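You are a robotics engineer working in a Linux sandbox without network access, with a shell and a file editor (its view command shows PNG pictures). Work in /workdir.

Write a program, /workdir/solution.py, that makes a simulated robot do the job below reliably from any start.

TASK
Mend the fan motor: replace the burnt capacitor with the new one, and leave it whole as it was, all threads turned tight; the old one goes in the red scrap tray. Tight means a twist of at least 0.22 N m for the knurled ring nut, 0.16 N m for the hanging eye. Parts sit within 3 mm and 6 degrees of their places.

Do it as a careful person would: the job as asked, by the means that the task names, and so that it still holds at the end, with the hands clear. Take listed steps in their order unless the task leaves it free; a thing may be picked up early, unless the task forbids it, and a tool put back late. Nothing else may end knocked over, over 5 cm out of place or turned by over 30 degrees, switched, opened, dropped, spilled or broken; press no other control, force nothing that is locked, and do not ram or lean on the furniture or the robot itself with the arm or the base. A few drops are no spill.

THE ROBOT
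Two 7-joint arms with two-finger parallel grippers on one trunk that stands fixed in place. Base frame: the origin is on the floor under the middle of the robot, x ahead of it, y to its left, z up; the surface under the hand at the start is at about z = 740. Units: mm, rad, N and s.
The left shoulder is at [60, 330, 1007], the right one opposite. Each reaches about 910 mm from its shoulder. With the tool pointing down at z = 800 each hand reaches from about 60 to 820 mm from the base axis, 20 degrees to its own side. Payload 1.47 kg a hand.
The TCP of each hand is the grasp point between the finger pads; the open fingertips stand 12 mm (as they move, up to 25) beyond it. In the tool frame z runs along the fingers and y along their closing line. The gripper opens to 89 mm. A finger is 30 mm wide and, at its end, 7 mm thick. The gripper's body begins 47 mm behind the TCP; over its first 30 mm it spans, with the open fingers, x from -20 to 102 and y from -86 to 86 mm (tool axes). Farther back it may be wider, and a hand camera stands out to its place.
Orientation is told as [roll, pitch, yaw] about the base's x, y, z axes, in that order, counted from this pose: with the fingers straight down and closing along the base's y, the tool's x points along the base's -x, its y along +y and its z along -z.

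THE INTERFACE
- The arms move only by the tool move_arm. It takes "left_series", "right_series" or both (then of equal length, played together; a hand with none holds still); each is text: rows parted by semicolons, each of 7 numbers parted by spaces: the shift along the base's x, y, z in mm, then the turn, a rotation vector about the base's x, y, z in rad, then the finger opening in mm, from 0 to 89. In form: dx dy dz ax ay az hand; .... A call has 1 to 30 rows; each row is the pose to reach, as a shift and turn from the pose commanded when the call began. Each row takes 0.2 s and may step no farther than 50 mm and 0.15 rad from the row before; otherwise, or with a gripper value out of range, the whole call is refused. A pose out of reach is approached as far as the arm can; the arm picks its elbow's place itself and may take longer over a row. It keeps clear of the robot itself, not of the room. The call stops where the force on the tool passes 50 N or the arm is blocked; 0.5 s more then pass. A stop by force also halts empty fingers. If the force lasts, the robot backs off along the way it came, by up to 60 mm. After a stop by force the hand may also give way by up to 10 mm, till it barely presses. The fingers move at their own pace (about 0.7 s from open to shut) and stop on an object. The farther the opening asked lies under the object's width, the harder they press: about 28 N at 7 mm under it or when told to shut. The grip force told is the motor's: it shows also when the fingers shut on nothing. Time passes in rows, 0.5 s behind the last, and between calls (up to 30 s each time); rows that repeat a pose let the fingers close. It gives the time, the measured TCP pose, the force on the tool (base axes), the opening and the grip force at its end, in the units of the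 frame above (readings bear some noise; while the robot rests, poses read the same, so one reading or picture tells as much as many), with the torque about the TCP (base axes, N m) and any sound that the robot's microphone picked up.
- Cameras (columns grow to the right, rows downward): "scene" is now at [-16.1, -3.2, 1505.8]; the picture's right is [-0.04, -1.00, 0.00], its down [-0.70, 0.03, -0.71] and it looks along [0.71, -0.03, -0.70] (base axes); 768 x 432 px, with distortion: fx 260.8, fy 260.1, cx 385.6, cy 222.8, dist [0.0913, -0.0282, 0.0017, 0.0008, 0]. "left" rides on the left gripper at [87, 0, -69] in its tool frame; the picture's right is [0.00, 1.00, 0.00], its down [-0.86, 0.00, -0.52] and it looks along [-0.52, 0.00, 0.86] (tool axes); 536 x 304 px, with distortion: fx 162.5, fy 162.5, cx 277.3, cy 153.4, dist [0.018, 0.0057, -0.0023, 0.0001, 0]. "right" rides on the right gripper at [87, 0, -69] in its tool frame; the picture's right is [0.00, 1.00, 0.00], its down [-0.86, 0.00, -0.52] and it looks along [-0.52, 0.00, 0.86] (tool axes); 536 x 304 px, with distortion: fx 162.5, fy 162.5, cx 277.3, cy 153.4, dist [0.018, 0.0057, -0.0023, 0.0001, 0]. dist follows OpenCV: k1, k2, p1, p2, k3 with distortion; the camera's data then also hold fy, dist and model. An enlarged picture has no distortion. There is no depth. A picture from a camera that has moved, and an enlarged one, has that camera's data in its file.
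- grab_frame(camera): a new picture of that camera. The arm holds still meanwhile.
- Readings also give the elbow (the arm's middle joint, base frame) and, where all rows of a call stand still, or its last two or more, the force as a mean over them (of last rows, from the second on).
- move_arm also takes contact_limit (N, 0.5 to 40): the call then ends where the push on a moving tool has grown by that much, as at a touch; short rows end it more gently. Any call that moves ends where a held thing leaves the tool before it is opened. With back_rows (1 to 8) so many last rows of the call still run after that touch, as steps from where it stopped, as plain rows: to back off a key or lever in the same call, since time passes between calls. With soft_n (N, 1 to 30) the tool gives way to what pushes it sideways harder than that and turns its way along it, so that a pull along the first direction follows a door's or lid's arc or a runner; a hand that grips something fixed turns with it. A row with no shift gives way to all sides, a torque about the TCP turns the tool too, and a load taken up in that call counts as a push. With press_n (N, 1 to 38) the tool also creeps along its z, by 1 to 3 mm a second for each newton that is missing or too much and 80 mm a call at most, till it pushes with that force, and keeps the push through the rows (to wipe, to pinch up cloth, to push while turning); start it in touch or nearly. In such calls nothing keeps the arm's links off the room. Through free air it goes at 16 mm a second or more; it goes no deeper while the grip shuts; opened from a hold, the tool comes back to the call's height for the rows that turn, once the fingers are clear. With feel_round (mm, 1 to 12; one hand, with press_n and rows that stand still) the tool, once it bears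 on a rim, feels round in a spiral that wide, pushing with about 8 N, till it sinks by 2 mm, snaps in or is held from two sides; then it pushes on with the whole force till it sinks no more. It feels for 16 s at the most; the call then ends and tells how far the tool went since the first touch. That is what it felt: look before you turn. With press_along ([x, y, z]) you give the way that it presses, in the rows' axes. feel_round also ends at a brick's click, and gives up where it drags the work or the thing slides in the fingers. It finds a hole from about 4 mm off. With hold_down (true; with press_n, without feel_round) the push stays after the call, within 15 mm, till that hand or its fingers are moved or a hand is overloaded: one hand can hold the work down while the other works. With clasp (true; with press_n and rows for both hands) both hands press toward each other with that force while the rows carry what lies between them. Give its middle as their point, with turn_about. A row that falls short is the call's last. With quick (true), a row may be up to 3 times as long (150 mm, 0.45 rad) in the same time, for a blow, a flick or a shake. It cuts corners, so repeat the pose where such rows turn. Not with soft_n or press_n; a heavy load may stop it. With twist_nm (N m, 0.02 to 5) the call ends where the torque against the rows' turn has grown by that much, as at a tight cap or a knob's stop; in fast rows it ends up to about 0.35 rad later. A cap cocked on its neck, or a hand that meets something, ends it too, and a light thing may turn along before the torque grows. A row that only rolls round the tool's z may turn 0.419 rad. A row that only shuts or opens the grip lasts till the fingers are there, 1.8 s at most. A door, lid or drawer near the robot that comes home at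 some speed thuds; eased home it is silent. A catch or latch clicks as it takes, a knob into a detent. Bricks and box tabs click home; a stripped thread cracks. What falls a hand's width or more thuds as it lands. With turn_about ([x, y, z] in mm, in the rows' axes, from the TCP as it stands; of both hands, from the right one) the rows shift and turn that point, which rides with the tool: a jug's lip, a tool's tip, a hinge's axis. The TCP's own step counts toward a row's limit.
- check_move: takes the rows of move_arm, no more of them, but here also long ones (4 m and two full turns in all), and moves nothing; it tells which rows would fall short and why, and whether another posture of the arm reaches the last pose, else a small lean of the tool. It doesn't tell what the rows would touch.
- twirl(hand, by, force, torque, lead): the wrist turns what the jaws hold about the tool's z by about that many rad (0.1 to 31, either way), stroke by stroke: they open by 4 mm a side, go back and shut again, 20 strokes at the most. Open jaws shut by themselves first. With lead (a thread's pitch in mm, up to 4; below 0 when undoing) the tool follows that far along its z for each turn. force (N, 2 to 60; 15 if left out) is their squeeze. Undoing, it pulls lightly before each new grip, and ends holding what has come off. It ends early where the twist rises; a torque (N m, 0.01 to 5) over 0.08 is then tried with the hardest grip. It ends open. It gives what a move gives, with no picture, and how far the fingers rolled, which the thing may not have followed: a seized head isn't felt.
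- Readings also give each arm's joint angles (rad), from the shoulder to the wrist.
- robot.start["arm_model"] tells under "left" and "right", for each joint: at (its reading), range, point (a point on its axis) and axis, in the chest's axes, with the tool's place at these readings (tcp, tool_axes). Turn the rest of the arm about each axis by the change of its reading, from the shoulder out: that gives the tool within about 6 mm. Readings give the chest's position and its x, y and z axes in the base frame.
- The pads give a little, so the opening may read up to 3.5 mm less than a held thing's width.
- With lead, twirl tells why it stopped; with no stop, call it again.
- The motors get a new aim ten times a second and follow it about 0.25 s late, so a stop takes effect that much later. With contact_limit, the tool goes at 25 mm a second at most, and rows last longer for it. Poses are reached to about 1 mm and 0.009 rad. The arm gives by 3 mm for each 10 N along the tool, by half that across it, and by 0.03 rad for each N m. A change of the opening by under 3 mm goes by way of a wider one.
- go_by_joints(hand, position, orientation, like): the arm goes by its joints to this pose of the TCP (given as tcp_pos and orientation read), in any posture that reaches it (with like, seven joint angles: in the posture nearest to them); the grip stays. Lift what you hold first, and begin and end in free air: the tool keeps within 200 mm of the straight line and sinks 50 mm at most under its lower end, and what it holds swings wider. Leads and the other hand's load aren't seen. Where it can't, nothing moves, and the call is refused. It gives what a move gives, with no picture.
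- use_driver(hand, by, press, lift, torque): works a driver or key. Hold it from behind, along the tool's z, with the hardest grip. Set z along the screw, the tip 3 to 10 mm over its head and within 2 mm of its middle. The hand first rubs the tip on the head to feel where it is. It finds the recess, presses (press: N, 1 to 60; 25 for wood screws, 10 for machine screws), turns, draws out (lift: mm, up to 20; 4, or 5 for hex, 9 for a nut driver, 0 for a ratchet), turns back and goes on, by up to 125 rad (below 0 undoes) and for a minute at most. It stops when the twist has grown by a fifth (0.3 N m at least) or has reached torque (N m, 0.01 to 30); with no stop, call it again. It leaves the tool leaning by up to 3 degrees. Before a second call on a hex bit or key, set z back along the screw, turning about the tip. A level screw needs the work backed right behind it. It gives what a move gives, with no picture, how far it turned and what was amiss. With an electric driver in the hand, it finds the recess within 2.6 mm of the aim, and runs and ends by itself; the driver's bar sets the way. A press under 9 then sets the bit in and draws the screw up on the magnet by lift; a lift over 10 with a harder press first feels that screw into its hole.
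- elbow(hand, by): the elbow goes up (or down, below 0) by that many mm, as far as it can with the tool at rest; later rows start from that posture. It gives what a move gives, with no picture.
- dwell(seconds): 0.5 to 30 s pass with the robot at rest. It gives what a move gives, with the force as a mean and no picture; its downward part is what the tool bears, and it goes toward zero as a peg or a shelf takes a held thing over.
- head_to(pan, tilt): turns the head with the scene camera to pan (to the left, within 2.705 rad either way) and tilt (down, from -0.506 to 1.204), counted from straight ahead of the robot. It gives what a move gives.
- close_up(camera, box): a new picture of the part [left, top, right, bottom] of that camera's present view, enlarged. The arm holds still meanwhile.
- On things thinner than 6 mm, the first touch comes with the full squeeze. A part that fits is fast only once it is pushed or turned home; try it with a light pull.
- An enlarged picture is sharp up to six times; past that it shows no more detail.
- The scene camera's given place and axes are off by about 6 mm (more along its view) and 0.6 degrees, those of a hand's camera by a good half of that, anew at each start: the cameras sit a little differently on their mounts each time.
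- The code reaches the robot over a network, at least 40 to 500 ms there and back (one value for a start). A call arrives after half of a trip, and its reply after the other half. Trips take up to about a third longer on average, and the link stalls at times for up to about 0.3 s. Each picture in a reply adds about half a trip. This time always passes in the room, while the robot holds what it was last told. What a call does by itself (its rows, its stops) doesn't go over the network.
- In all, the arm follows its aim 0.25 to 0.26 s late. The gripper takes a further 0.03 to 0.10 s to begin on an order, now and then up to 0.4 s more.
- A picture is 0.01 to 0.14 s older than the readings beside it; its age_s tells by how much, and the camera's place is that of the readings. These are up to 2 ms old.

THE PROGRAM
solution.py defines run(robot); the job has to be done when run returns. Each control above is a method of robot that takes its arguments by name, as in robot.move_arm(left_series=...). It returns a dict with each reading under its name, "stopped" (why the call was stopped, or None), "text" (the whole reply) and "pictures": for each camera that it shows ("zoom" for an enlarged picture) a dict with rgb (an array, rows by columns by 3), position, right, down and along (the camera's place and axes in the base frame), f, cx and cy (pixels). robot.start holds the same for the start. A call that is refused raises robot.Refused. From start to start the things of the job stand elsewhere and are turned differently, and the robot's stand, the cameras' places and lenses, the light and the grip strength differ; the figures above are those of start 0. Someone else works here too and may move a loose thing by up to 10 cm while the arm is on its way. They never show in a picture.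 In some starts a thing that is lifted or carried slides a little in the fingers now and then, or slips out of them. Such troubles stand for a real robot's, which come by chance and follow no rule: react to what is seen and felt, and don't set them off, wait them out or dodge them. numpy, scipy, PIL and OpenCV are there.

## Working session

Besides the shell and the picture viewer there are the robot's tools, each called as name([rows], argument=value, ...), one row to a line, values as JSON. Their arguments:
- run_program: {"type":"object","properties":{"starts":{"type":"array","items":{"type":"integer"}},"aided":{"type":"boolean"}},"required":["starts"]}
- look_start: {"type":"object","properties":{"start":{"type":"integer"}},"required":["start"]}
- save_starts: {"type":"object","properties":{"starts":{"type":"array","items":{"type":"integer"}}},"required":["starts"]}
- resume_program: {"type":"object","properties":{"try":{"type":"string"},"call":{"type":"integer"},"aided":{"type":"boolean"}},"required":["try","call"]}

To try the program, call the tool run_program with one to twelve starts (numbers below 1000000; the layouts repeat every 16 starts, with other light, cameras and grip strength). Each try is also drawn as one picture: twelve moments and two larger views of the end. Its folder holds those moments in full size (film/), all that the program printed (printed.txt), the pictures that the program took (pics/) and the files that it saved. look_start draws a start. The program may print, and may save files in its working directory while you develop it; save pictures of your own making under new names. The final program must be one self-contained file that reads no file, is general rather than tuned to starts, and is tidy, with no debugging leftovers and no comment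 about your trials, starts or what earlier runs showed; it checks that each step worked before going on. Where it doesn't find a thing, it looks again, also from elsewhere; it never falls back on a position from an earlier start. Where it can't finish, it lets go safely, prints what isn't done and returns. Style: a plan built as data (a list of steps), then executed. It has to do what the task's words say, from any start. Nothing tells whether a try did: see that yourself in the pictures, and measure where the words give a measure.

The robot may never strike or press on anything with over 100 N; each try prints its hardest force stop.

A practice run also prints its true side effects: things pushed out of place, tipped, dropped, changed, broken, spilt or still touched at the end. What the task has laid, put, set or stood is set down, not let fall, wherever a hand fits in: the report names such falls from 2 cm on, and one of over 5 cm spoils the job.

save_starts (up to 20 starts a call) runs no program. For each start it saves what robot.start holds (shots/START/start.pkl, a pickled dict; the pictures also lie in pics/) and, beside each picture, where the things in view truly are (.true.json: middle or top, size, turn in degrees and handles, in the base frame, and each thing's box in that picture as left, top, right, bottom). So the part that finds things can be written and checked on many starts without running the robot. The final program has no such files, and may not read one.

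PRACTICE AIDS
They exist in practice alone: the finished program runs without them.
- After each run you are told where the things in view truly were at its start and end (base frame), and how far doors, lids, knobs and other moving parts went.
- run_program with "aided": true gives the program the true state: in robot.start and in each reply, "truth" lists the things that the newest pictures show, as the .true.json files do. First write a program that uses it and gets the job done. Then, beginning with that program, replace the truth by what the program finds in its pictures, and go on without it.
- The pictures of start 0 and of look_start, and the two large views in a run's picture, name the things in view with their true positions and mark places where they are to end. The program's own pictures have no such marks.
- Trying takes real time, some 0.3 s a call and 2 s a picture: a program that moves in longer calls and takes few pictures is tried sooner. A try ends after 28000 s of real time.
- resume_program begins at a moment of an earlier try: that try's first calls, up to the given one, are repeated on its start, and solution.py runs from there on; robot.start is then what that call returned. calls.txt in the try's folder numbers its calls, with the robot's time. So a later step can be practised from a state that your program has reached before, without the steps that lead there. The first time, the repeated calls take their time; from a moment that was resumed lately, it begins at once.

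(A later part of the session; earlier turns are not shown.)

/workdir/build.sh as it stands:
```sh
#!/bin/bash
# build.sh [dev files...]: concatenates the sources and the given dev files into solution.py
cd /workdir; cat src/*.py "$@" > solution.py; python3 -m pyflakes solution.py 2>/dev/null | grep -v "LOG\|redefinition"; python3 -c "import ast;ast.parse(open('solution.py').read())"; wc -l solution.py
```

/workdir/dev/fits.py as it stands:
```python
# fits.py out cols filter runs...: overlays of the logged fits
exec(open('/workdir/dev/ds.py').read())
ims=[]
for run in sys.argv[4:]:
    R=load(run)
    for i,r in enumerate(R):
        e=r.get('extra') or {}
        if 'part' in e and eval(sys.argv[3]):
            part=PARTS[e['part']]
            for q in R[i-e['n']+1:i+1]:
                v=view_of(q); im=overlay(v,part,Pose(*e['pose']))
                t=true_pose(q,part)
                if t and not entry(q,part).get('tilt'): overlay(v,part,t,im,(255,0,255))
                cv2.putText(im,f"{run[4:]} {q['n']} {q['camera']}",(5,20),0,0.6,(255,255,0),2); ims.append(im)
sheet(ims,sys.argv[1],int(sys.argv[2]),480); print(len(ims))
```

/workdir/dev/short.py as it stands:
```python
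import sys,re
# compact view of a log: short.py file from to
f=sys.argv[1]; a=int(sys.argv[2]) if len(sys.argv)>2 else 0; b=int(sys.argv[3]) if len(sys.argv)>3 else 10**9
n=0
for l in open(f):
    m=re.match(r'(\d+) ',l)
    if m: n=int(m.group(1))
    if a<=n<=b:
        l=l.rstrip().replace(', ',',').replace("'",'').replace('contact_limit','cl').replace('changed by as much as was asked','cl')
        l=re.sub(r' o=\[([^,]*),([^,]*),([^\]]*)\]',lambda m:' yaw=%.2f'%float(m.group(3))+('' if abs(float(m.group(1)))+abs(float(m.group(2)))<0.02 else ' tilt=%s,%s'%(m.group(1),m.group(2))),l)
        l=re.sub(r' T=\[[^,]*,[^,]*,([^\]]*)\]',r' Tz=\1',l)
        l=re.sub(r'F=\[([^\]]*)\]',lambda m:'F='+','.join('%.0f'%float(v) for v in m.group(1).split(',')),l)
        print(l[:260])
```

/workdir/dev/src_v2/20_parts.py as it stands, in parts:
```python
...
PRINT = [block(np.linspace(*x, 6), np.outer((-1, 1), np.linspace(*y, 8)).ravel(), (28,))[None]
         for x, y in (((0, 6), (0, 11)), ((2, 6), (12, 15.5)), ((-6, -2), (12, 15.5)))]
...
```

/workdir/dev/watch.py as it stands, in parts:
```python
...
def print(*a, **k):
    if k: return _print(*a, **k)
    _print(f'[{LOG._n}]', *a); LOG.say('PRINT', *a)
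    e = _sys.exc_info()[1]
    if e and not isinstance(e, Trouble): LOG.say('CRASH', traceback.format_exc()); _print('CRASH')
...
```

```bash
cd /workdir && cat > dev/canopy.sh <<'E'
for r in "$@"; do echo $r; grep "FIT canopy\|PICK can\|DRAG\|===== [or]\|PRINT" $r/log.txt | sed 's/levels.*score/s/; s/ERR.*true//; s/cpu.*//; s/, /,/g; s/FIT canopy . views \[[^]]*\]//; s/   # //; s/ s .* f [0-9.]*//; s/tool \[[^]]*\]//; s/PICK canopy//; s/ at \[.*//' | uniq | tr '\n' '|' | sed 's/=====/\n/g; s/  */ /g' | cut -c1-700; echo; done
E
bash dev/canopy.sh runs/043_start*
```

```text
runs/043_start0

 overturn| tilt 135 GOOD | tilt 180 GOOD |
 righted| tilt 180 GOOD | left lean 0.40 width 5.8 tipping -0.79| tilt 135 GOOD tilt 134| left lean 0.86 width 39.5 tipping -1.71| tilt 0 GOOD tilt 0| left lean 0.00 width 39.5 tipping 0.00|
 overturn| tilt 0 GOOD tilt 0| left lean 0.00 width 39.5 tipping 0.00|PRINT Trouble: the canopy slipped out of the fingers.| tilt 0 GOOD tilt 0| left lean 0.00 width 39.5 tipping 0.00| tilt 135 GOOD tilt 136|
 righted| tilt 135 GOOD tilt 136| left lean 0.86 width 39.5 tipping -1.71| tilt 0 GOOD tilt 0| left lean 0.00 width 39.5 tipping 0.00|
 overturn| tilt 0 GOOD tilt 0| left lean 0.00 width 39.5 tipping 0.00| tilt 180 GOOD tilt 180|
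 righted| tilt 180 GOOD tilt 180| left lean 0.40 width 5.8 tipping -0.79| tilt 135 GOOD tilt 135| left lean 0.86 width 39.5 tipping -1.71| tilt 0 GOOD tilt 0| left lean 0.00 width 39.5 tipping 0.00|
 rest|

runs/043_start1

 overturn| tilt 135 GOOD tilt 180| tilt 180 GOOD tilt 180|
 righted| tilt 180 GOOD tilt 180| left lean 0.40 width 5.8 tipping -0.79| tilt 135 GOOD tilt 135| left lean 0.86 width 39.5 tipping -1.71| tilt 0 GOOD tilt 0| left lean 0.00 width 39.5 tipping 0.00|
 overturn| tilt 0 GOOD tilt 0| left lean 0.00 width 39.5 tipping 0.00|PRINT Trouble: the left hand did not get to its goal.|PRINT FAILED|

runs/043_start2

 overturn| tilt 180 BAD tilt 135| tilt 135 GOOD tilt 135|
 righted| tilt 135 GOOD tilt 135| left lean 0.86 width 39.5 tipping -1.71| tilt 0 GOOD tilt 0| left lean 0.00 width 39.5 tipping 0.00|PRINT Trouble: the fingers missed the canopy.| tilt 0 GOOD tilt 0| left lean 0.00 width 39.5 tipping 0.00|
 overturn| tilt 0 GOOD tilt 0| left lean 0.00 width 39.5 tipping 0.00| tilt 135 GOOD tilt 135|
 righted| tilt 135 GOOD tilt 135| left lean 0.86 width 39.5 tipping -1.71| tilt 0 GOOD tilt 0| left lean 0.00 width 39.5 tipping 0.00|
 overturn| tilt 0 GOOD tilt 0| left lean 0.00 width 39.5 tipping 0.00| tilt 135 GOOD tilt 135|
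 righted| tilt 135 GOOD tilt 135| left lean 0.39 width 5.8 tipping 0.00| tilt 135 GOOD tilt 134| left lean 0.86 width 39.5 tipping -1.71| tilt 0 GOOD tilt 0| left lean 0.00 width 39.5 tipping 0.00|
 rest|

runs/043_start3

 overturn| tilt 135 GOOD tilt 180| tilt 180 GOOD tilt 180|
 righted| tilt 180 GOOD tilt 180| left lean 0.40 width 5.8 tipping -0.79| tilt 135 GOOD tilt 135| left lean 0.86 width 39.5 tipping -1.71| tilt 0 GOOD tilt 0| left lean 0.00 width 39.5 tipping 0.00|
 overturn| tilt 0 GOOD tilt 0| left lean 0.00 width 39.5 tipping 0.00| tilt 135 GOOD tilt 135|
 righted| tilt 180 BAD tilt 135| tilt 135 GOOD tilt 135| left lean 0.86 width 39.5 tipping -1.71| tilt 0 GOOD tilt 0| left lean 0.00 width 39.5 tipping 0.00|
 overturn| tilt 0 GOOD tilt 0| left lean 0.00 width 39.5 tipping 0.00| tilt 180 BAD tilt 135| tilt 135 GOOD tilt 135|
 righted| tilt 135 GOOD tilt 135| left lean 0.86 width 39.5 tipping -1.71| tilt 0 GOOD tilt 0| left lean 0.00 width 39.5 tipping 0.00|
 rest|

runs/043_start4

 overturn| tilt 135 GOOD tilt 135|
 righted| tilt 135 GOOD tilt 135| left lean 0.86 width 39.5 tipping -1.71| tilt 0 GOOD tilt 0| left lean 0.00 width 39.5 tipping 0.00|
 overturn| tilt 0 GOOD tilt 0| left lean 0.00 width 39.5 tipping 0.00|PRINT Trouble: the canopy slipped out of the fingers.| tilt 135 GOOD tilt 180| tilt 180 GOOD tilt 180| left lean 0.40 width 5.8 tipping -0.79| tilt 135 GOOD tilt 135| left lean 0.86 width 39.5 tipping -1.71| tilt 0 GOOD tilt 0| left lean 0.00 width 39.5 tipping 0.00| tilt 135 GOOD tilt 135|
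 righted| tilt 135 GOOD tilt 135| left lean 0.86 width 39.5 tipping -1.71| tilt 0 GOOD tilt 0| left lean 0.00 width 39.5 tipping 0.00|
 overturn| tilt 0 GOOD tilt 0| left lean 0.00 width 39.5 tipping 0.00| tilt 135 GOOD tilt 135|
 righted| tilt 135 GOOD tilt 135| left lean 0.86 width 39.5 tipping -1.71|PRINT Trouble: the canopy slipped out of the fingers.| tilt 135 GOOD tilt 135| left lean 0.86 width 39.5 tipping -1.71| tilt 0 GOOD tilt 0| left lean 0.00 width 39.5 tipping 0.00|
 rest|

runs/043_start5

 overturn|PRINT Trouble: the canopy slipped out of the fingers.|PRINT FAILED|
```

```bash
cd /workdir && f() { python3 dev/short.py runs/043_start$1/log.txt $2 $3 | sed 's/ j=\[[^]]*\]//; s/t=[0-9.]* //' | cut -c1-190; echo; }; grep -n "50 N" runs/043_start4/log.txt | cut -c1-60; f 5 163 186; f 4 360 366; f 0 247 250
```

```text
187:170 t=309.1 l [2: 65.1 20.6 20 0 0 0 89] p=[465.8, 64.4,
163 l [1: -0.0268 -0.0421 -0.636 -0.004 -0.0017 -0.0021 58] p=[600.0,200.0,884.3] yaw=0.79 F=0,1,0 Tz=0.02 op=57.9 j7=-2.15
164 l [1: 0 0 0 0 0 0 0] p=[599.5,199.6,885.5] yaw=0.78 F=-0,0,3 Tz=-0.01 op=39.4 j7=-2.16
165 l [6: 0 0 9 0 0 0 0] p=[599.9,199.5,892.6] yaw=0.78 F=1,1,-2 Tz=0.0 op=39.4 j7=-2.15
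166 l [5: -0.357 -0.653 42.9 0 0 0 0] p=[599.5,198.6,936.5] yaw=0.78 F=0,-0,0 Tz=0.03 op=0.0 j7=-2.15 STOP row 5 the held thing left the tool; the commande
167 l [1: 0 0 0 0 0 0 51.5] p=[599.6,198.7,936.4] yaw=0.78 F=0,-0,-1 Tz=-0.01 op=51.4 j7=-2.15
   # PRINT Trouble: the canopy slipped out of the fingers.
168 l [4: 0.366 1.15 53.9 -0.0042 0.0014 0 51.5] p=[599.5,199.6,990.1] yaw=0.78 F=-1,0,-0 Tz=-0.03 op=51.4 j7=-2.14
169 l [1: 0 0 0 0 0 0 22] p=[599.9,199.7,990.3] yaw=0.78 F=-0,0,0 Tz=-0.04 op=22.2 j7=-2.14
170 l [30: -0 -0 -96 0 0 0 22]{cl: 4.0} p=[599.8,199.5,903.2] yaw=0.78 F=0,0,1 Tz=0.03 op=22.2 j7=-2.15 STOP row 29 cl; the
171 l [6: 0 0 0 0 0 0 22]{press_n: 4.0} p=[600.0,199.4,903.1] yaw=0.78 F=-1,0,4 Tz=-0.03 op=22.2 j7=-2.15
172 l [2: 0 0 20 0 0 0 22] p=[599.5,200.4,920.9] yaw=0.78 F=0,-0,0 Tz=0.01 op=22.2 j7=-2.14
   # TOP canopy -0.2 snapped False
173 l [1: 0 0 32.5 0 0 0 58] p=[600.1,199.5,953.3] yaw=0.78 F=0,0,-0 Tz=0.0 op=57.8 j7=-2.14
174 l [1: -0.134 0.347 -0.0147 -0.0028 0.0028 0.0024 58] p=[600.0,200.0,953.2] yaw=0.78 F=1,-1,1 Tz=0.0 op=57.8 j7=-2.15
175 l [7: -0.0335 -0.153 -33.9 0.0064 0.0007 0.0024 58]{cl: 8} p=[599.8,199.3,919.1] yaw=0.78 F=-0,-0,0 Tz=-0.02 op=57.8 j7=-2.14
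176 l [7: 0.167 0.547 -34.3 -0.0028 0 0.0024 58]{cl: 8} p=[599.5,199.9,884.8] yaw=0.79 F=-0,0,0 Tz=0.02 op=57.8 j7=-2.13
177 l [1: 0 0 0 0 0 0 0] p=[599.6,199.8,884.9] yaw=0.79 F=-1,-0,2 Tz=0.02 op=39.3 j7=-2.13
178 l [6: 0 0 9 0 0 0 0] p=[599.8,199.8,894.2] yaw=0.79 F=-0,-1,-0 Tz=0.01 op=39.3 j7=-2.13
179 l [5: -0.0283 -0.17 40.9 0 0 0 0] p=[600.3,200.0,935.3] yaw=0.79 F=0,0,-1 Tz=-0.04 op=39.3 j7=-2.13
180 l [5: -29.7 6.66 37.8 0 0 0 0] p=[570.0,206.1,972.9] yaw=0.79 F=0,0,-1 Tz=0.01 op=39.3 j7=-2.12
181 l [4: -1.34 1.03 32.2 0 0 0 0] p=[568.6,207.4,1005.2] yaw=0.79 F=-0,-0,-0 Tz=-0.02 op=39.3 j7=-2.12
182 l [7: -7.96 43.1 16 0.208 0.0067 0.64 0] p=[561.0,251.4,1020.7] yaw=1.42 tilt=0.101,-0.181 F=0,0,0 Tz=0.01 op=39.3 j7=-1.46
183 l [20: -25.9 139 -81.8 0.748 -0.856 1.81 0] p=[534.9,389.7,938.6] yaw=-2.79 tilt=-0.855,0.003 F=-0,0,-1 Tz=0.01 op=39.3 j7=0.69
184 l [11: -14.1 76.4 -44.7 0.645 -0.809 0.591 0] p=[520.8,465.9,895.1] yaw=-2.12 tilt=-0.832,1.024 F=0,-2,-1 Tz=0.0 op=39.3 j7=1.89
185 l [4: -5.26 29 -53.7 0.27 -0.331 0.119 0] p=[515.7,494.7,840.5] yaw=-1.22 tilt=-0.014,1.354 F=-0,-1,0 Tz=0.02 op=0.0 j7=2.36 STOP row 4 the held thing left the tool; the commande
186 l [1: 0 0 0 0 0 0 51.5] p=[515.7,494.6,840.5] yaw=-1.22 tilt=-0.014,1.354 F=0,0,1 Tz=-0.03 op=51.1 j7=2.36
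   # PRINT Trouble: the canopy slipped out of the fingers.
   # PRINT FAILED

360 l [1: 0.506 0.3 1.26 -0.0012 -0.0024 0.0037 70] p=[348.2,-13.4,798.5] yaw=-1.79 tilt=0.009,0.859 F=-0,-1,-1 Tz=-0.03 op=69.9 j7=2.92  [hardest press of base,trunk or arm so far: 35 N]
361 l [15: 8.04 33.2 -28.8 -0.0014 0.0064 0.0042 70]{cl: 8} p=[356.2,19.6,770.5] yaw=-1.80 tilt=-0.004,0.857 F=0,-0,0 Tz=0.0 op=69.9 j7=2.94  [hardest press of base,trunk or arm so far: 35 N
362 l [1: 0 0 0 0 0 0 0] p=[356.1,19.4,770.6] yaw=-1.80 tilt=-0.005,0.855 F=0,0,-0 Tz=-0.02 op=39.8 j7=2.94  [hardest press of base,trunk or arm so far: 35 N]
363 l [3: 0 0 22 0 0 0 0] p=[356.9,19.9,792.0] yaw=-1.80 tilt=-0.005,0.855 F=0,0,-2 Tz=-0.01 op=39.8 j7=2.92  [hardest press of base,trunk or arm so far: 35 N]
   # SET canopy [361.0,46.5,776.2] yaw -1.80
364 l [13: -1.83 -0.678 82.4 -1.66 0.375 0.0056 0] p=[353.5,19.4,875.9] yaw=-1.79 tilt=-0.003,-0.85 F=-0,-0,0 Tz=-0.03 op=0.0 j7=1.61 STOP row 13 the held thing left the tool; the command [h
365 l [1: 0 0 0 0 0 0 51.5] p=[353.8,19.6,875.4] yaw=-1.79 tilt=-0.004,-0.85 F=0,-0,0 Tz=0.03 op=51.4 j7=1.61  [hardest press of base,trunk or arm so far: 35 N]
   # PRINT Trouble: the canopy slipped out of the fingers.
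366 l [3: 0 0 114 0 0 0 89] p=[354.8,20.0,987.6] yaw=-1.78 tilt=-0.002,-0.846 F=0,-0,-0 Tz=0.01 op=88.9 j7=1.82  [hardest press of base,trunk or arm so far: 35 N]

247 l [1: 0 0 0 0 0 0 0] p=[564.3,537.0,823.3] yaw=-2.81 F=1,0,0 Tz=-0.01 op=40.3 j7=-0.41
248 l [3: 0 0 22 0 0 0 0] p=[564.7,536.4,845.5] yaw=-2.81 F=-0,-0,0 Tz=-0.05 op=40.3 j7=-0.38
249 l [18: -177 -82.9 -4.48 -0.279 -1.38 -0.884 0] p=[507.5,513.2,844.8] yaw=-3.10 tilt=0.297,0.325 F=-0,1,-0 Tz=-0.02 op=0.2 j7=-1.17 STOP row 8 the held thing left the tool; the commande
250 l [1: 0 0 0 0 0 0 51.5] p=[509.1,512.1,845.3] yaw=-3.10 tilt=0.297,0.321 F=-0,-0,-1 Tz=0.01 op=51.8 j7=-1.16
   # PRINT Trouble: the canopy slipped out of the fingers.
```

```bash
cd /workdir && ./build.sh dev/watch.py dev/inject.py dev/log.py && cat dev/digest.py
```

```text
1812 solution.py
# digest.py runs...: troubles, drops and doubtful fits
import sys,re
for run in sys.argv[1:]:
    print('==',run.split('/')[-1]); n=0; last=None; rep=0
    for l in open(run+'/log.txt'):
        m=re.match(r'(\d+) ',l)
        if m: n=int(m.group(1))
        l=l.strip(); out=None
        if 'passed its limit' in l or 'blocked' in l: out='FORCE '+l[:60]
        if l.startswith('# PRINT') and 'slipped' not in l: out=l[8:110]
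        if l.startswith('# PRINT') and 'slipped' in l and not (last or '').startswith('INJECT'): out='NATURAL '+l[8:110]
        if l.startswith(('# INJECT','# CRASH')): out=l[2:60]
        if l.startswith('# FIT'):
            e=re.search(r'ERR \[([^\]]*)\] yaw (-?\d+)(?: true tilt (\d+))?',l); tilt=int(re.search(r' tilt (\d+)',l).group(1)); good='GOOD' in l
            err=max(abs(float(v)) for v in e.group(1).split(',')) if e else 99
            wrong=e and e.group(3) and abs(int(e.group(3))-tilt)>15 and not ('burnt' in l and abs(int(e.group(3))-tilt)==180) or e and 'new cap' in l and abs(int(e.group(2)))>20
            if good and (err>(4 if '2 views' in l else 8) or wrong) or not good and err<10: out=re.sub(r'levels \[[^\]]*\] | cpu.*','',l[2:]).replace(', ',',')[:170]
        if out:
            if out!=last: print('  ',n,out)
            last=out
```

run_program(starts=[1,3,7,8,9,10,13,14,18,22,31,33], aided=true)

```text
start 1: the program ran to its end; ended at 607 s after 327 calls; force stops 0; side effects: fan ring on the floor; picture: runs/044_start1/film.png
truly, at the start (base frame, mm): canopy middle [600.0, 150.0, 840.0], turned -90.0 degrees; new capacitor middle [496.0, -126.0, 754.0], turned -133.0 degrees; knurled ring nut middle [600.0, 150.0, 884.0], turned -90.0 degrees; hanging eye middle [600.0, 150.0, 920.0], turned -90.0 degrees; fan scrap tray top [642.0, -92.0, 744.0], turned 92.0 degrees
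truly, at the end (base frame, mm): canopy middle [600.0, 150.0, 840.0], turned -90.0 degrees; new capacitor middle [496.0, -126.0, 754.0], turned -133.0 degrees; knurled ring nut middle [-270.0, -2284.0, 18.0], turned -101.0 degrees; hanging eye middle [404.0, 153.0, 766.0], turned -104.0 degrees; fan scrap tray top [642.0, -92.0, 744.0], turned 92.0 degrees
[159] Trouble: the ring nut slipped out of the fingers.
[187] Trouble: the ring nut is nowhere to be seen.
[215] Trouble: the ring nut is nowhere to be seen.
[242] Trouble: the ring nut is nowhere to be seen.
[269] Trouble: the ring nut is nowhere to be seen.
[297] Trouble: the ring nut is nowhere to be seen.
[325] Trouble: the ring nut is nowhere to be seen.
[327] Not done: unscrew the ring nut; lift off the canopy; find the socket; pull off the clip; lay the burnt capacitor in the scrap tray; plug in the new capacitor; push on the clip; put on the canopy; screw on the ring nut and tighten it; screw on the hanging eye and tighten it.

start 3: the program ran to its end; ended at 1235 s after 668 calls; force stops 0; side effects: none; picture: runs/044_start3/film.png
truly, at the start (base frame, mm): canopy middle [700.0, 100.0, 840.0], turned -90.0 degrees; new capacitor middle [590.0, -130.0, 754.0], turned -142.0 degrees; knurled ring nut middle [700.0, 100.0, 884.0], turned -90.0 degrees; hanging eye middle [700.0, 100.0, 920.0], turned -90.0 degrees; fan scrap tray top [730.0, -260.0, 744.0], turned -90.0 degrees
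truly, at the end (base frame, mm): canopy middle [701.0, 100.0, 840.0], turned -82.0 degrees; new capacitor middle [669.0, 100.0, 820.0], turned -90.0 degrees; knurled ring nut middle [700.0, 100.0, 884.0], turned 98.0 degrees; hanging eye middle [700.0, 100.0, 920.0], turned -87.0 degrees; burnt capacitor middle [731.0, -260.0, 753.0], turned -90.0 degrees; fan scrap tray top [730.0, -260.0, 744.0], turned -90.0 degrees
[173] Trouble: the canopy slipped out of the fingers.
[198] Trouble: the clip slipped out of the fingers.
[216] Trouble: the burnt capacitor slipped out of the fingers.
[296] Trouble: the new capacitor slipped out of the fingers.
[435] Trouble: the ring nut slipped out of the fingers.
[545] Trouble: the hanging eye slipped out of the fingers.
[668] The fan motor is mended.

start 7: the program ran to its end; ended at 1221 s after 647 calls; force stops 0; side effects: none; picture: runs/044_start7/film.png
truly, at the start (base frame, mm): canopy middle [600.0, 200.0, 840.0], turned -90.0 degrees; new capacitor middle [390.0, 156.0, 754.0], turned -159.0 degrees; knurled ring nut middle [600.0, 200.0, 884.0], turned -90.0 degrees; hanging eye middle [600.0, 200.0, 920.0], turned -90.0 degrees; fan scrap tray top [630.0, -160.0, 744.0], turned -90.0 degrees
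truly, at the end (base frame, mm): canopy middle [600.0, 199.0, 840.0], turned 122.0 degrees; new capacitor middle [569.0, 200.0, 820.0], turned -90.0 degrees; knurled ring nut middle [600.0, 200.0, 884.0], turned -108.0 degrees; hanging eye middle [600.0, 200.0, 920.0], turned -87.0 degrees; burnt capacitor middle [630.0, -158.0, 758.0], turned -91.0 degrees; fan scrap tray top [630.0, -160.0, 744.0], turned -90.0 degrees
[92] Trouble: the hanging eye slipped out of the fingers.
[175] Trouble: the canopy slipped out of the fingers.
[205] Trouble: the clip slipped out of the fingers.
[241] Trouble: the burnt capacitor slipped out of the fingers.
[289] Trouble: the new capacitor slipped out of the fingers.
[447] Trouble: the ring nut slipped out of the fingers.
[647] The fan motor is mended.

start 8: the program ran to its end; ended at 1184 s after 649 calls; force stops 0; side effects: none; picture: runs/044_start8/film.png
truly, at the start (base frame, mm): canopy middle [600.0, 150.0, 840.0], turned -90.0 degrees; new capacitor middle [675.0, -12.0, 754.0], turned -18.0 degrees; knurled ring nut middle [600.0, 150.0, 884.0], turned -90.0 degrees; hanging eye middle [600.0, 150.0, 920.0], turned -90.0 degrees; fan scrap tray top [630.0, -210.0, 744.0], turned -90.0 degrees
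truly, at the end (base frame, mm): canopy middle [601.0, 150.0, 840.0], turned 90.0 degrees; new capacitor middle [569.0, 150.0, 820.0], turned -90.0 degrees; knurled ring nut middle [600.0, 150.0, 884.0], turned -172.0 degrees; hanging eye middle [600.0, 150.0, 920.0], turned 95.0 degrees; burnt capacitor middle [625.0, -213.0, 758.0], turned -90.0 degrees; fan scrap tray top [630.0, -210.0, 744.0], turned -90.0 degrees
[195] Trouble: the clip slipped out of the fingers.
[260] Trouble: the new capacitor slipped out of the fingers.
[323] Trouble: the fingers missed the clip.
[395] Trouble: the canopy slipped out of the fingers.
[466] Trouble: the ring nut slipped out of the fingers.
[649] The fan motor is mended.

start 9: the program ran to its end; ended at 1086 s after 594 calls; force stops 0; side effects: none; picture: runs/044_start9/film.png
truly, at the start (base frame, mm): canopy middle [650.0, 200.0, 840.0], turned -90.0 degrees; new capacitor middle [703.0, -18.0, 754.0], turned -9.0 degrees; knurled ring nut middle [650.0, 200.0, 884.0], turned -90.0 degrees; hanging eye middle [650.0, 200.0, 920.0], turned -90.0 degrees; fan scrap tray top [680.0, -160.0, 744.0], turned -90.0 degrees
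truly, at the end (base frame, mm): canopy middle [651.0, 199.0, 840.0], turned -91.0 degrees; new capacitor middle [619.0, 200.0, 820.0], turned -90.0 degrees; knurled ring nut middle [650.0, 200.0, 884.0], turned -16.0 degrees; hanging eye middle [650.0, 200.0, 920.0], turned -85.0 degrees; burnt capacitor middle [704.0, -165.0, 753.0], turned 36.0 degrees; fan scrap tray top [680.0, -165.0, 744.0], turned -89.0 degrees
[97] Trouble: the hanging eye slipped out of the fingers.
[165] Trouble: the ring nut slipped out of the fingers.
[184] Trouble: the canopy slipped out of the fingers.
[229] Trouble: the burnt capacitor slipped out of the fingers.
[260] Trouble: the new capacitor slipped out of the fingers.
[308] Trouble: the clip slipped out of the fingers.
[594] The fan motor is mended.

start 10: the program ran to its end; ended at 1140 s after 634 calls; force stops 0; side effects: none; picture: runs/044_start10/film.png
truly, at the start (base frame, mm): canopy middle [700.0, 300.0, 840.0], turned -90.0 degrees; new capacitor middle [583.0, 229.0, 754.0], turned -73.0 degrees; knurled ring nut middle [700.0, 300.0, 884.0], turned -90.0 degrees; hanging eye middle [700.0, 300.0, 920.0], turned -90.0 degrees; fan scrap tray top [569.0, 72.0, 744.0], turned 140.0 degrees
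truly, at the end (base frame, mm): canopy middle [701.0, 300.0, 840.0], turned 90.0 degrees; new capacitor middle [669.0, 300.0, 820.0], turned -90.0 degrees; knurled ring nut middle [700.0, 300.0, 884.0], turned -32.0 degrees; hanging eye middle [700.0, 300.0, 920.0], turned -87.0 degrees; burnt capacitor middle [566.0, 73.0, 758.0], turned -39.0 degrees; fan scrap tray top [569.0, 72.0, 744.0], turned 140.0 degrees
[97] Trouble: the hanging eye slipped out of the fingers.
[191] Trouble: the ring nut slipped out of the fingers.
[222] Trouble: the canopy slipped out of the fingers.
[290] Trouble: the clip slipped out of the fingers.
[308] Trouble: the burnt capacitor slipped out of the fingers.
[634] The fan motor is mended.

start 13: the program ran to its end; ended at 1016 s after 570 calls; force stops 0; side effects: none; picture: runs/044_start13/film.png
truly, at the start (base frame, mm): canopy middle [650.0, 100.0, 840.0], turned -90.0 degrees; new capacitor middle [486.0, -32.0, 754.0], turned -58.0 degrees; knurled ring nut middle [650.0, 100.0, 884.0], turned -90.0 degrees; hanging eye middle [650.0, 100.0, 920.0], turned -90.0 degrees; fan scrap tray top [680.0, -260.0, 744.0], turned -90.0 degrees
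truly, at the end (base frame, mm): canopy middle [650.0, 101.0, 840.0], turned -60.0 degrees; new capacitor middle [619.0, 100.0, 820.0], turned -90.0 degrees; knurled ring nut middle [650.0, 100.0, 884.0], turned 167.0 degrees; hanging eye middle [650.0, 100.0, 920.0], turned 91.0 degrees; burnt capacitor middle [690.0, -262.0, 758.0], turned -90.0 degrees; fan scrap tray top [680.0, -260.0, 744.0], turned -90.0 degrees
[174] Trouble: the canopy slipped out of the fingers.
[227] Trouble: the burnt capacitor slipped out of the fingers.
[245] Trouble: the fingers missed the burnt capacitor.
[570] The fan motor is mended.

start 14: the program ran to its end; ended at 4240 s after 1739 calls; force stops 0; side effects: none; picture: runs/044_start14/film.png
truly, at the start (base frame, mm): canopy middle [650.0, 200.0, 840.0], turned -90.0 degrees; new capacitor middle [749.0, 51.0, 754.0], turned -28.0 degrees; knurled ring nut middle [650.0, 200.0, 884.0], turned -90.0 degrees; hanging eye middle [650.0, 200.0, 920.0], turned -90.0 degrees; fan scrap tray top [680.0, -160.0, 744.0], turned -90.0 degrees
truly, at the end (base frame, mm): canopy middle [650.0, 201.0, 840.0], turned -91.0 degrees; new capacitor middle [619.0, 200.0, 820.0], turned -91.0 degrees; knurled ring nut middle [650.0, 200.0, 884.0], turned 33.0 degrees; hanging eye middle [650.0, 200.0, 920.0], turned -86.0 degrees; burnt capacitor middle [696.0, -158.0, 753.0], turned 91.0 degrees; fan scrap tray top [680.0, -160.0, 744.0], turned -90.0 degrees
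[96] Trouble: the hanging eye slipped out of the fingers.
[210] Trouble: the clip slipped out of the fingers.
[238] Trouble: the burnt capacitor slipped out of the fingers.
[369] Trouble: the burnt capacitor is nowhere to be seen.
[532] Trouble: the burnt capacitor is nowhere to be seen.
[690] Trouble: the burnt capacitor is nowhere to be seen.
[805] Trouble: the burnt capacitor is nowhere to be seen.
[1028] Trouble: the burnt capacitor is nowhere to be seen.
[1258] Trouble: the new capacitor slipped out of the fingers.
[1403] Trouble: the ring nut slipped out of the fingers.
[1523] Trouble: the ring nut did not go home.
[1739] The fan motor is mended.

start 18: the program ran to its end; ended at 1192 s after 536 calls; force stops 0; side effects: fan canopy is still touched; picture: runs/044_start18/film.png
truly, at the start (base frame, mm): canopy middle [600.0, 50.0, 840.0], turned -90.0 degrees; new capacitor middle [685.0, -113.0, 754.0], turned -58.0 degrees; knurled ring nut middle [600.0, 50.0, 884.0], turned -90.0 degrees; hanging eye middle [600.0, 50.0, 920.0], turned -90.0 degrees; fan scrap tray top [501.0, -200.0, 744.0], turned 177.0 degrees
truly, at the end (base frame, mm): canopy middle [156.0, 113.0, 778.0], turned -21.0 degrees; new capacitor middle [685.0, -113.0, 754.0], turned -58.0 degrees; retaining clip middle [569.0, 50.0, 822.0], turned -90.0 degrees; knurled ring nut middle [564.0, 249.0, 746.0], turned 117.0 degrees; hanging eye middle [405.0, 57.0, 766.0], turned -114.0 degrees; burnt capacitor middle [569.0, 50.0, 820.0], turned -90.0 degrees; fan scrap tray top [501.0, -200.0, 744.0], turned 177.0 degrees
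[164] Trouble: the ring nut slipped out of the fingers.
[200] Trouble: the canopy slipped out of the fingers.
[257] Trouble: the canopy is nowhere to be seen.
[310] Trouble: the canopy is nowhere to be seen.
[366] Trouble: the canopy is nowhere to be seen.
[422] Trouble: the canopy is nowhere to be seen.
[478] Trouble: the canopy is nowhere to be seen.
[534] Trouble: the canopy is nowhere to be seen.
[536] Not done: lift off the canopy; find the socket; pull off the clip; lay the burnt capacitor in the scrap tray; plug in the new capacitor; push on the clip; put on the canopy; screw on the ring nut and tighten it; screw on the hanging eye and tighten it.

start 22: the program ran to its end; ended at 1485 s after 752 calls; force stops 0; side effects: none; picture: runs/044_start22/film.png
truly, at the start (base frame, mm): canopy middle [650.0, 250.0, 840.0], turned -90.0 degrees; new capacitor middle [451.0, 196.0, 754.0], turned -114.0 degrees; knurled ring nut middle [650.0, 250.0, 884.0], turned -90.0 degrees; hanging eye middle [650.0, 250.0, 920.0], turned -90.0 degrees; fan scrap tray top [654.0, 11.0, 744.0], turned -126.0 degrees
truly, at the end (base frame, mm): canopy middle [649.0, 250.0, 840.0], turned -16.0 degrees; new capacitor middle [619.0, 250.0, 820.0], turned -90.0 degrees; knurled ring nut middle [650.0, 250.0, 884.0], turned -76.0 degrees; hanging eye middle [650.0, 250.0, 920.0], turned 91.0 degrees; burnt capacitor middle [659.0, 5.0, 753.0], turned -39.0 degrees; fan scrap tray top [658.0, 4.0, 744.0], turned -129.0 degrees
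[206] Trouble: the burnt capacitor slipped out of the fingers.
[272] Trouble: the new capacitor slipped out of the fingers.
[333] Trouble: the clip slipped out of the fingers.
[378] Trouble: the canopy slipped out of the fingers.
[477] Trouble: the ring nut slipped out of the fingers.
[602] Trouble: the hanging eye slipped out of the fingers.
[632] Trouble: the hanging eye slipped out of the fingers.
[752] The fan motor is mended.

start 31: the program ran to its end; ended at 1325 s after 547 calls; force stops 0; side effects: fan canopy is still touched; picture: runs/044_start31/film.png
truly, at the start (base frame, mm): canopy middle [650.0, 150.0, 840.0], turned -90.0 degrees; new capacitor middle [711.0, -26.0, 754.0], turned -177.0 degrees; knurled ring nut middle [650.0, 150.0, 884.0], turned -90.0 degrees; hanging eye middle [650.0, 150.0, 920.0], turned -90.0 degrees; fan scrap tray top [611.0, -168.0, 744.0], turned -179.0 degrees
truly, at the end (base frame, mm): canopy middle [176.0, 135.0, 775.0], turned -79.0 degrees; new capacitor middle [711.0, -26.0, 754.0], turned -177.0 degrees; retaining clip middle [619.0, 150.0, 822.0], turned -90.0 degrees; knurled ring nut middle [402.0, 17.0, 746.0], turned 140.0 degrees; hanging eye middle [414.0, 130.0, 749.0], turned -59.0 degrees; burnt capacitor middle [619.0, 150.0, 820.0], turned -90.0 degrees; fan scrap tray top [611.0, -168.0, 744.0], turned -179.0 degrees
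[164] Trouble: the ring nut slipped out of the fingers.
[199] Trouble: the canopy slipped out of the fingers.
[251] Trouble: the canopy is nowhere to be seen.
[308] Trouble: the canopy is nowhere to be seen.
[361] Trouble: the canopy is nowhere to be seen.
[429] Trouble: the canopy is nowhere to be seen.
[486] Trouble: the canopy is nowhere to be seen.
[545] Trouble: the canopy is nowhere to be seen.
[547] Not done: lift off the canopy; find the socket; pull off the clip; lay the burnt capacitor in the scrap tray; plug in the new capacitor; push on the clip; put on the canopy; screw on the ring nut and tighten it; screw on the hanging eye and tighten it.

start 33: the program ran to its end; ended at 579 s after 328 calls; force stops 0; side effects: fan ring is still touched; picture: runs/044_start33/film.png
truly, at the start (base frame, mm): canopy middle [600.0, 150.0, 840.0], turned -90.0 degrees; new capacitor middle [496.0, -126.0, 754.0], turned -133.0 degrees; knurled ring nut middle [600.0, 150.0, 884.0], turned -90.0 degrees; hanging eye middle [600.0, 150.0, 920.0], turned -90.0 degrees; fan scrap tray top [642.0, -92.0, 744.0], turned 92.0 degrees
truly, at the end (base frame, mm): canopy middle [600.0, 150.0, 840.0], turned -90.0 degrees; new capacitor middle [496.0, -126.0, 754.0], turned -133.0 degrees; knurled ring nut middle [170.0, 327.0, 754.0], turned 0.0 degrees; hanging eye middle [533.0, 344.0, 766.0], turned -75.0 degrees; fan scrap tray top [642.0, -92.0, 744.0], turned 92.0 degrees
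[157] Trouble: the ring nut slipped out of the fingers.
[185] Trouble: the ring nut is nowhere to be seen.
[213] Trouble: the ring nut is nowhere to be seen.
[241] Trouble: the ring nut is nowhere to be seen.
[270] Trouble: the ring nut is nowhere to be seen.
[298] Trouble: the ring nut is nowhere to be seen.
[326] Trouble: the ring nut is nowhere to be seen.
[328] Not done: unscrew the ring nut; lift off the canopy; find the socket; pull off the clip; lay the burnt capacitor in the scrap tray; plug in the new capacitor; push on the clip; put on the canopy; screw on the ring nut and tighten it; screw on the hanging eye and tighten it.
```

```bash
cd /workdir && python3 dev/digest.py runs/044_start{1,14,18,31,33} | cut -c1-190 | head -60; python3 - <<'E'
import glob
from PIL import Image
fs=[sorted(glob.glob(f'/workdir/runs/044_start{k}/film/*'))[-1] for k in (18,31,33)]
print(sorted(glob.glob('/workdir/runs/044_start18/film/*')))
E
```

```text
== 044_start1
   158 INJECT ring nut at [560. 125. 927.]
   187 Trouble: the ring nut is nowhere to be seen.
   327 Not done: unscrew the ring nut; lift off the canopy; find the socket; pull off the clip; lay the burnt
== 044_start14
   95 INJECT hanging eye at [560. 199. 874.]
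   209 INJECT clip at [541. 117. 840.]
   226 FIT clip 2 views [553.0,133.4,747.8] tilt 93 score 0.64 o 0.42 f 0.70 GOOD ERR [2.1,2.0,-6.0] yaw 2 true tilt 120 at [535.0,130.0,753.0]
   237 INJECT burnt capacitor at [590. 156. 892.]
   248 FIT burnt capacitor 2 views [568.7,118.1,753.3] tilt 0 score 1.57 o 0.69 f 0.86 BAD ERR [0.7,0.1,-0.7] yaw -1 true tilt 0 at [568.0,118.0,768.0]
   268 FIT burnt capacitor 2 views [570.3,280.6,749.3] tilt 90 score 1.04 o 0.50 f 0.73 GOOD 
   284 FIT burnt capacitor 2 views [566.9,117.9,753.3] tilt 0 score 0.96 o 0.48 f 0.71 BAD ERR [-1.1,-0.1,-0.7] yaw -0 true tilt 0 at [568.0,118.0,768.0]
   288 FIT burnt capacitor 2 views [567.2,118.3,753.3] tilt 0 score 1.06 o 0.48 f 0.88 BAD ERR [-0.8,0.3,-0.7] yaw 1 true tilt 0 at [568.0,118.0,768.0]
   296 FIT burnt capacitor 2 views [573.5,141.0,802.3] tilt 0 score 0.59 o 0.40 f 0.69 GOOD ERR [5.5,23.0,48.3] yaw -5 true tilt 0 at [568.0,118.0,768.0]
   306 FIT burnt capacitor 2 views [567.5,118.2,753.3] tilt 0 score 1.02 o 0.47 f 0.73 BAD ERR [-0.5,0.2,-0.7] yaw -0 true tilt 0 at [568.0,118.0,768.0]
   320 FIT burnt capacitor 2 views [566.4,118.4,753.3] tilt 0 score 1.26 o 0.53 f 0.87 BAD ERR [-1.6,0.4,-0.7] yaw 2 true tilt 0 at [568.0,118.0,768.0]
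   369 Trouble: the burnt capacitor is nowhere to be seen.
   382 FIT burnt capacitor 2 views [567.2,118.1,753.3] tilt 0 score 1.71 o 0.63 f 0.91 BAD ERR [-0.8,0.1,-0.7] yaw 0 true tilt 0 at [568.0,118.0,768.0]
   387 FIT burnt capacitor 2 views [567.0,117.2,753.3] tilt 0 score 1.57 o 0.49 f 0.89 BAD ERR [-1.0,-0.8,-0.7] yaw 1 true tilt 0 at [568.0,118.0,768.0]
   401 FIT burnt capacitor 2 views [566.5,118.2,753.3] tilt 0 score 1.12 o 0.46 f 0.86 BAD ERR [-1.5,0.2,-0.7] yaw 1 true tilt 0 at [568.0,118.0,768.0]
   415 FIT burnt capacitor 2 views [570.3,280.4,746.6] tilt 92 score 1.13 o 0.59 f 0.73 GOOD 
   426 FIT burnt capacitor 2 views [568.6,117.8,753.3] tilt 0 score 1.06 o 0.56 f 0.84 BAD ERR [0.6,-0.2,-0.7] yaw 1 true tilt 0 at [568.0,118.0,768.0]
   432 FIT burnt capacitor 2 views [567.0,118.6,753.3] tilt 0 score 1.00 o 0.51 f 0.86 BAD ERR [-1.0,0.6,-0.7] yaw 0 true tilt 0 at [568.0,118.0,768.0]
   445 FIT burnt capacitor 2 views [567.0,118.2,753.3] tilt 0 score 0.65 o 0.49 f 0.81 BAD ERR [-1.0,0.2,-0.7] yaw -2 true tilt 0 at [568.0,118.0,768.0]
   449 FIT burnt capacitor 2 views [568.5,117.9,753.3] tilt 0 score 0.94 o 0.51 f 0.76 BAD ERR [0.5,-0.1,-0.7] yaw 0 true tilt 0 at [568.0,118.0,768.0]
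   492 FIT burnt capacitor 2 views [743.9,164.3,774.3] tilt 0 score 1.29 o 0.45 f 0.93 GOOD 
   532 Trouble: the burnt capacitor is nowhere to be seen.
   538 FIT burnt capacitor 2 views [567.6,118.3,753.3] tilt 0 score 1.77 o 0.54 f 0.90 BAD ERR [-0.4,0.3,-0.7] yaw -1 true tilt 0 at [568.0,118.0,768.0]
   549 FIT burnt capacitor 2 views [567.1,118.9,753.3] tilt 0 score 1.07 o 0.50 f 0.86 BAD ERR [-0.9,0.9,-0.7] yaw 1 true tilt 0 at [568.0,118.0,768.0]
   575 FIT burnt capacitor 2 views [567.4,118.4,753.3] tilt 0 score 1.43 o 0.49 f 0.86 BAD ERR [-0.6,0.4,-0.7] yaw -2 true tilt 0 at [568.0,118.0,768.0]
   579 FIT burnt capacitor 2 views [574.2,116.5,753.3] tilt 0 score 0.44 o 0.23 f 0.79 BAD ERR [6.2,-1.5,-0.7] yaw -32 true tilt 0 at [568.0,118.0,768.0]
   591 FIT burnt capacitor 2 views [567.2,116.8,753.3] tilt 0 score 1.41 o 0.52 f 0.84 BAD ERR [-0.8,-1.2,-0.7] yaw -3 true tilt 0 at [568.0,118.0,768.0]
   637 FIT burnt capacitor 2 views [731.4,-129.2,759.3] tilt 90 score 0.34 o 0.44 f 0.61 GOOD 
   654 FIT burnt capacitor 2 views [743.9,202.6,753.3] tilt 0 score 0.47 o 0.53 f 0.59 GOOD 
   690 Trouble: the burnt capacitor is nowhere to be seen.
   696 FIT burnt capacitor 2 views [568.6,117.6,753.3] tilt 0 score 2.15 o 0.67 f 0.92 BAD ERR [0.6,-0.4,-0.7] yaw -0 true tilt 0 at [568.0,118.0,768.0]
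   702 FIT burnt capacitor 2 views [568.6,118.5,753.3] tilt 0 score 1.64 o 0.64 f 0.91 BAD ERR [0.6,0.5,-0.7] yaw -0 true tilt 0 at [568.0,118.0,768.0]
   731 FIT burnt capacitor 2 views [567.1,117.5,753.3] tilt 0 score 1.07 o 0.52 f 0.86 BAD ERR [-0.9,-0.5,-0.7] yaw -1 true tilt 0 at [568.0,118.0,768.0]
   781 FIT burnt capacitor 2 views [745.3,236.7,774.3] tilt 0 score 1.17 o 0.40 f 0.92 GOOD 
   805 FIT burnt capacitor 2 views [567.6,122.4,753.3] tilt 0 score 0.38 o 0.29 f 0.78 BAD ERR [-0.4,4.4,-0.7] yaw 4 true tilt 0 at [568.0,118.0,768.0]
   805 Trouble: the burnt capacitor is nowhere to be seen.
   809 FIT burnt capacitor 2 views [566.5,118.2,753.3] tilt 0 score 1.61 o 0.51 f 0.89 BAD ERR [-1.5,0.2,-0.7] yaw 1 true tilt 0 at [568.0,118.0,768.0]
   820 FIT burnt capacitor 2 views [566.6,118.2,753.3] tilt 0 score 1.13 o 0.45 f 0.87 BAD ERR [-1.4,0.2,-0.7] yaw 3 true tilt 0 at [568.0,118.0,768.0]
   854 FIT burnt capacitor 2 views [568.6,119.1,753.3] tilt 0 score 0.24 o 0.19 f 0.75 BAD ERR [0.6,1.1,-0.7] yaw 31 true tilt 0 at [568.0,118.0,768.0]
   858 FIT burnt capacitor 2 views [625.4,199.7,802.3] tilt 0 score 0.38 o 0.51 f 0.56 GOOD ERR [57.4,81.7,48.3] yaw -9 true tilt 0 at [568.0,118.0,768.0]
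   862 FIT burnt capacitor 2 views [625.5,201.5,802.3] tilt 0 score 0.40 o 0.55 f 0.54 GOOD ERR [57.5,83.5,48.3] yaw -10 true tilt 0 at [568.0,118.0,768.0]
   875 FIT burnt capacitor 2 views [505.6,212.3,740.3] tilt 0 score 0.24 o 0.47 f 0.62 GOOD 
   894 FIT burnt capacitor 2 views [567.7,118.3,753.3] tilt 0 score 1.61 o 0.55 f 0.92 BAD ERR [-0.3,0.3,-0.7] yaw -1 true tilt 0 at [568.0,118.0,768.0]
   898 FIT burnt capacitor 2 views [568.4,117.5,753.3] tilt 0 score 1.33 o 0.61 f 0.85 BAD ERR [0.4,-0.5,-0.7] yaw -1 true tilt 0 at [568.0,118.0,768.0]
   914 FIT burnt capacitor 2 views [568.1,117.7,753.3] tilt 0 score 1.03 o 0.52 f 0.75 BAD ERR [0.1,-0.3,-0.7] yaw 1 true tilt 0 at [568.0,118.0,768.0]
   919 FIT burnt capacitor 2 views [551.8,289.6,746.3] tilt 87 score 0.57 o 0.51 f 0.68 GOOD 
   948 FIT burnt capacitor 2 views [567.2,117.8,753.3] tilt 0 score 1.20 o 0.52 f 0.76 BAD ERR [-0.8,-0.2,-0.7] yaw -1 true tilt 0 at [568.0,118.0,768.0]
   983 FIT burnt capacitor 2 views [747.9,236.7,774.3] tilt 0 score 1.24 o 0.49 f 0.93 GOOD 
   1011 FIT burnt capacitor 2 views [553.5,288.2,749.3] tilt 92 score 0.51 o 0.38 f 0.68 GOOD 
   1028 Trouble: the burnt capacitor is nowhere to be seen.
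   1044 FIT burnt capacitor 2 views [567.5,117.6,753.3] tilt 0 score 1.58 o 0.65 f 0.91 BAD ERR [-0.5,-0.4,-0.7] yaw -1 true tilt 0 at [568.0,118.0,768.0]
   1049 FIT burnt capacitor 2 views [552.0,288.1,749.8] tilt 97 score 0.82 o 0.48 f 0.74 GOOD 
   1082 FIT burnt capacitor 2 views [567.9,118.6,753.3] tilt 0 score 0.91 o 0.47 f 0.71 BAD ERR [-0.1,0.6,-0.7] yaw -1 true tilt 0 at [568.0,118.0,768.0]
   1095 FIT burnt capacitor 2 views [567.4,117.8,753.3] tilt 0 score 1.71 o 0.72 f 0.90 BAD ERR [-0.6,-0.2,-0.7] yaw -1 true tilt 0 at [568.0,118.0,768.0]
   1099 FIT burnt capacitor 2 views [553.4,112.1,762.3] tilt 90 score 1.59 o 0.44 f 0.87 BAD ERR [-0.7,-3.8,-5.7] yaw -0 true tilt 0 at [568.0,118.0,768.0]
['/workdir/runs/044_start18/film/00_0s.png', '/workdir/runs/044_start18/film/01_43s.png', '/workdir/runs/044_start18/film/02_82s.png', '/workdir/runs/044_start18/film/03_141s.png', '/workdir/runs/044_start18/film/04_195s.png', '/workdir/runs/044_start18/film/05_277s.png', '/workdir/runs/044_start18/film/06_388s.png', '/workdir/runs/044_start18/film/07_543s.png', '/workdir/runs/044_start18/film/08_715s.png', '/workdir/runs/044_start18/film/09_882s.png', '/workdir/runs/044_start18/film/10_1033s.png', '/workdir/runs/044_start18/film/11_1192s.png']
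```

View /workdir/runs/044_start18/film.png

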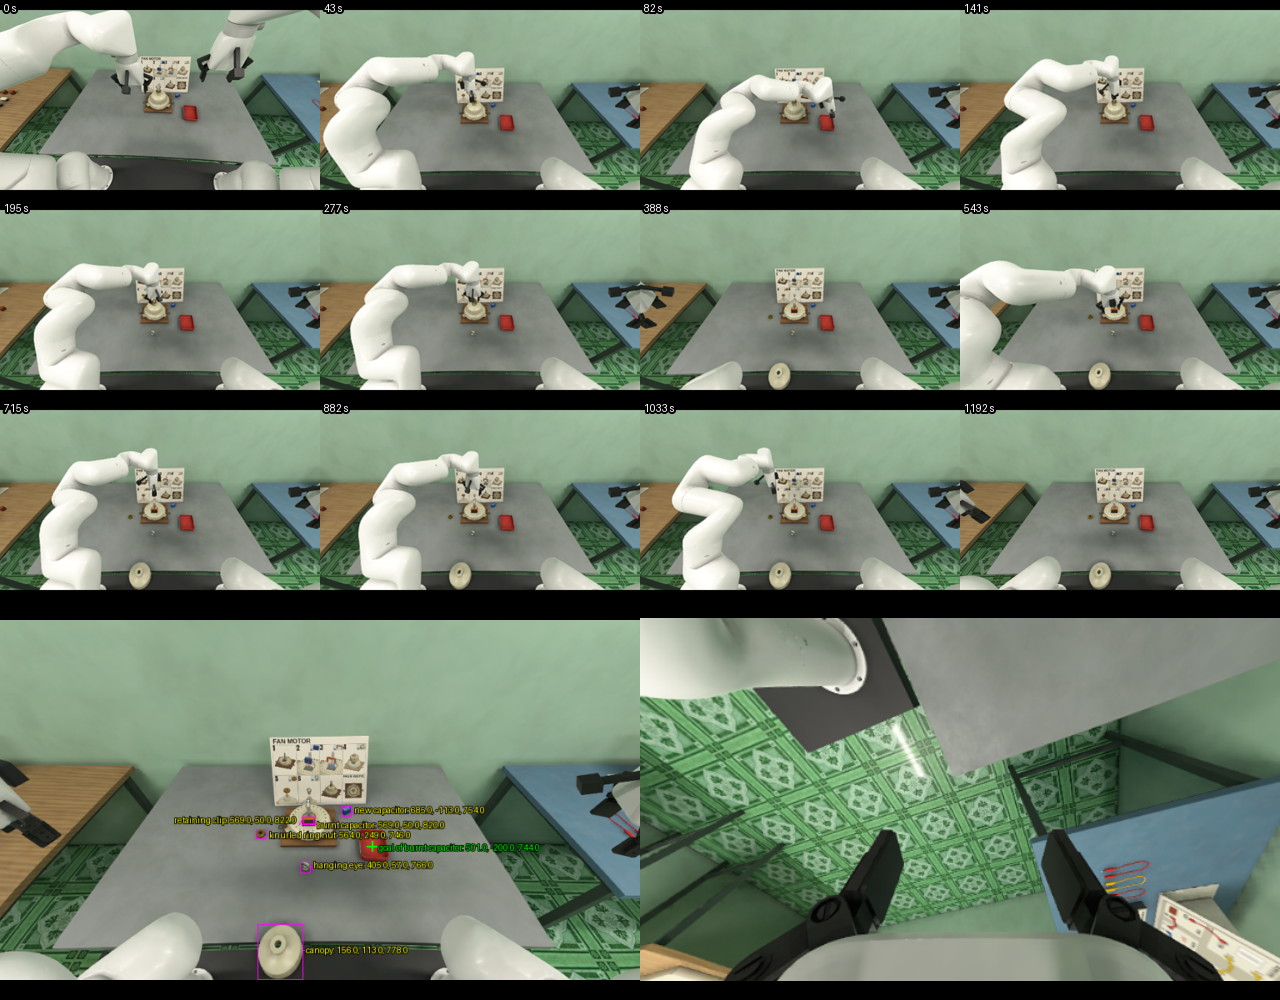

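```bash
cd /workdir && python3 dev/fits.py /tmp/a.png 4 "e['part']=='burnt capacitor' and r['n'] in (248,268,284,296,382,492,637,654,858,875)" 044_start14
```

```text
20
```

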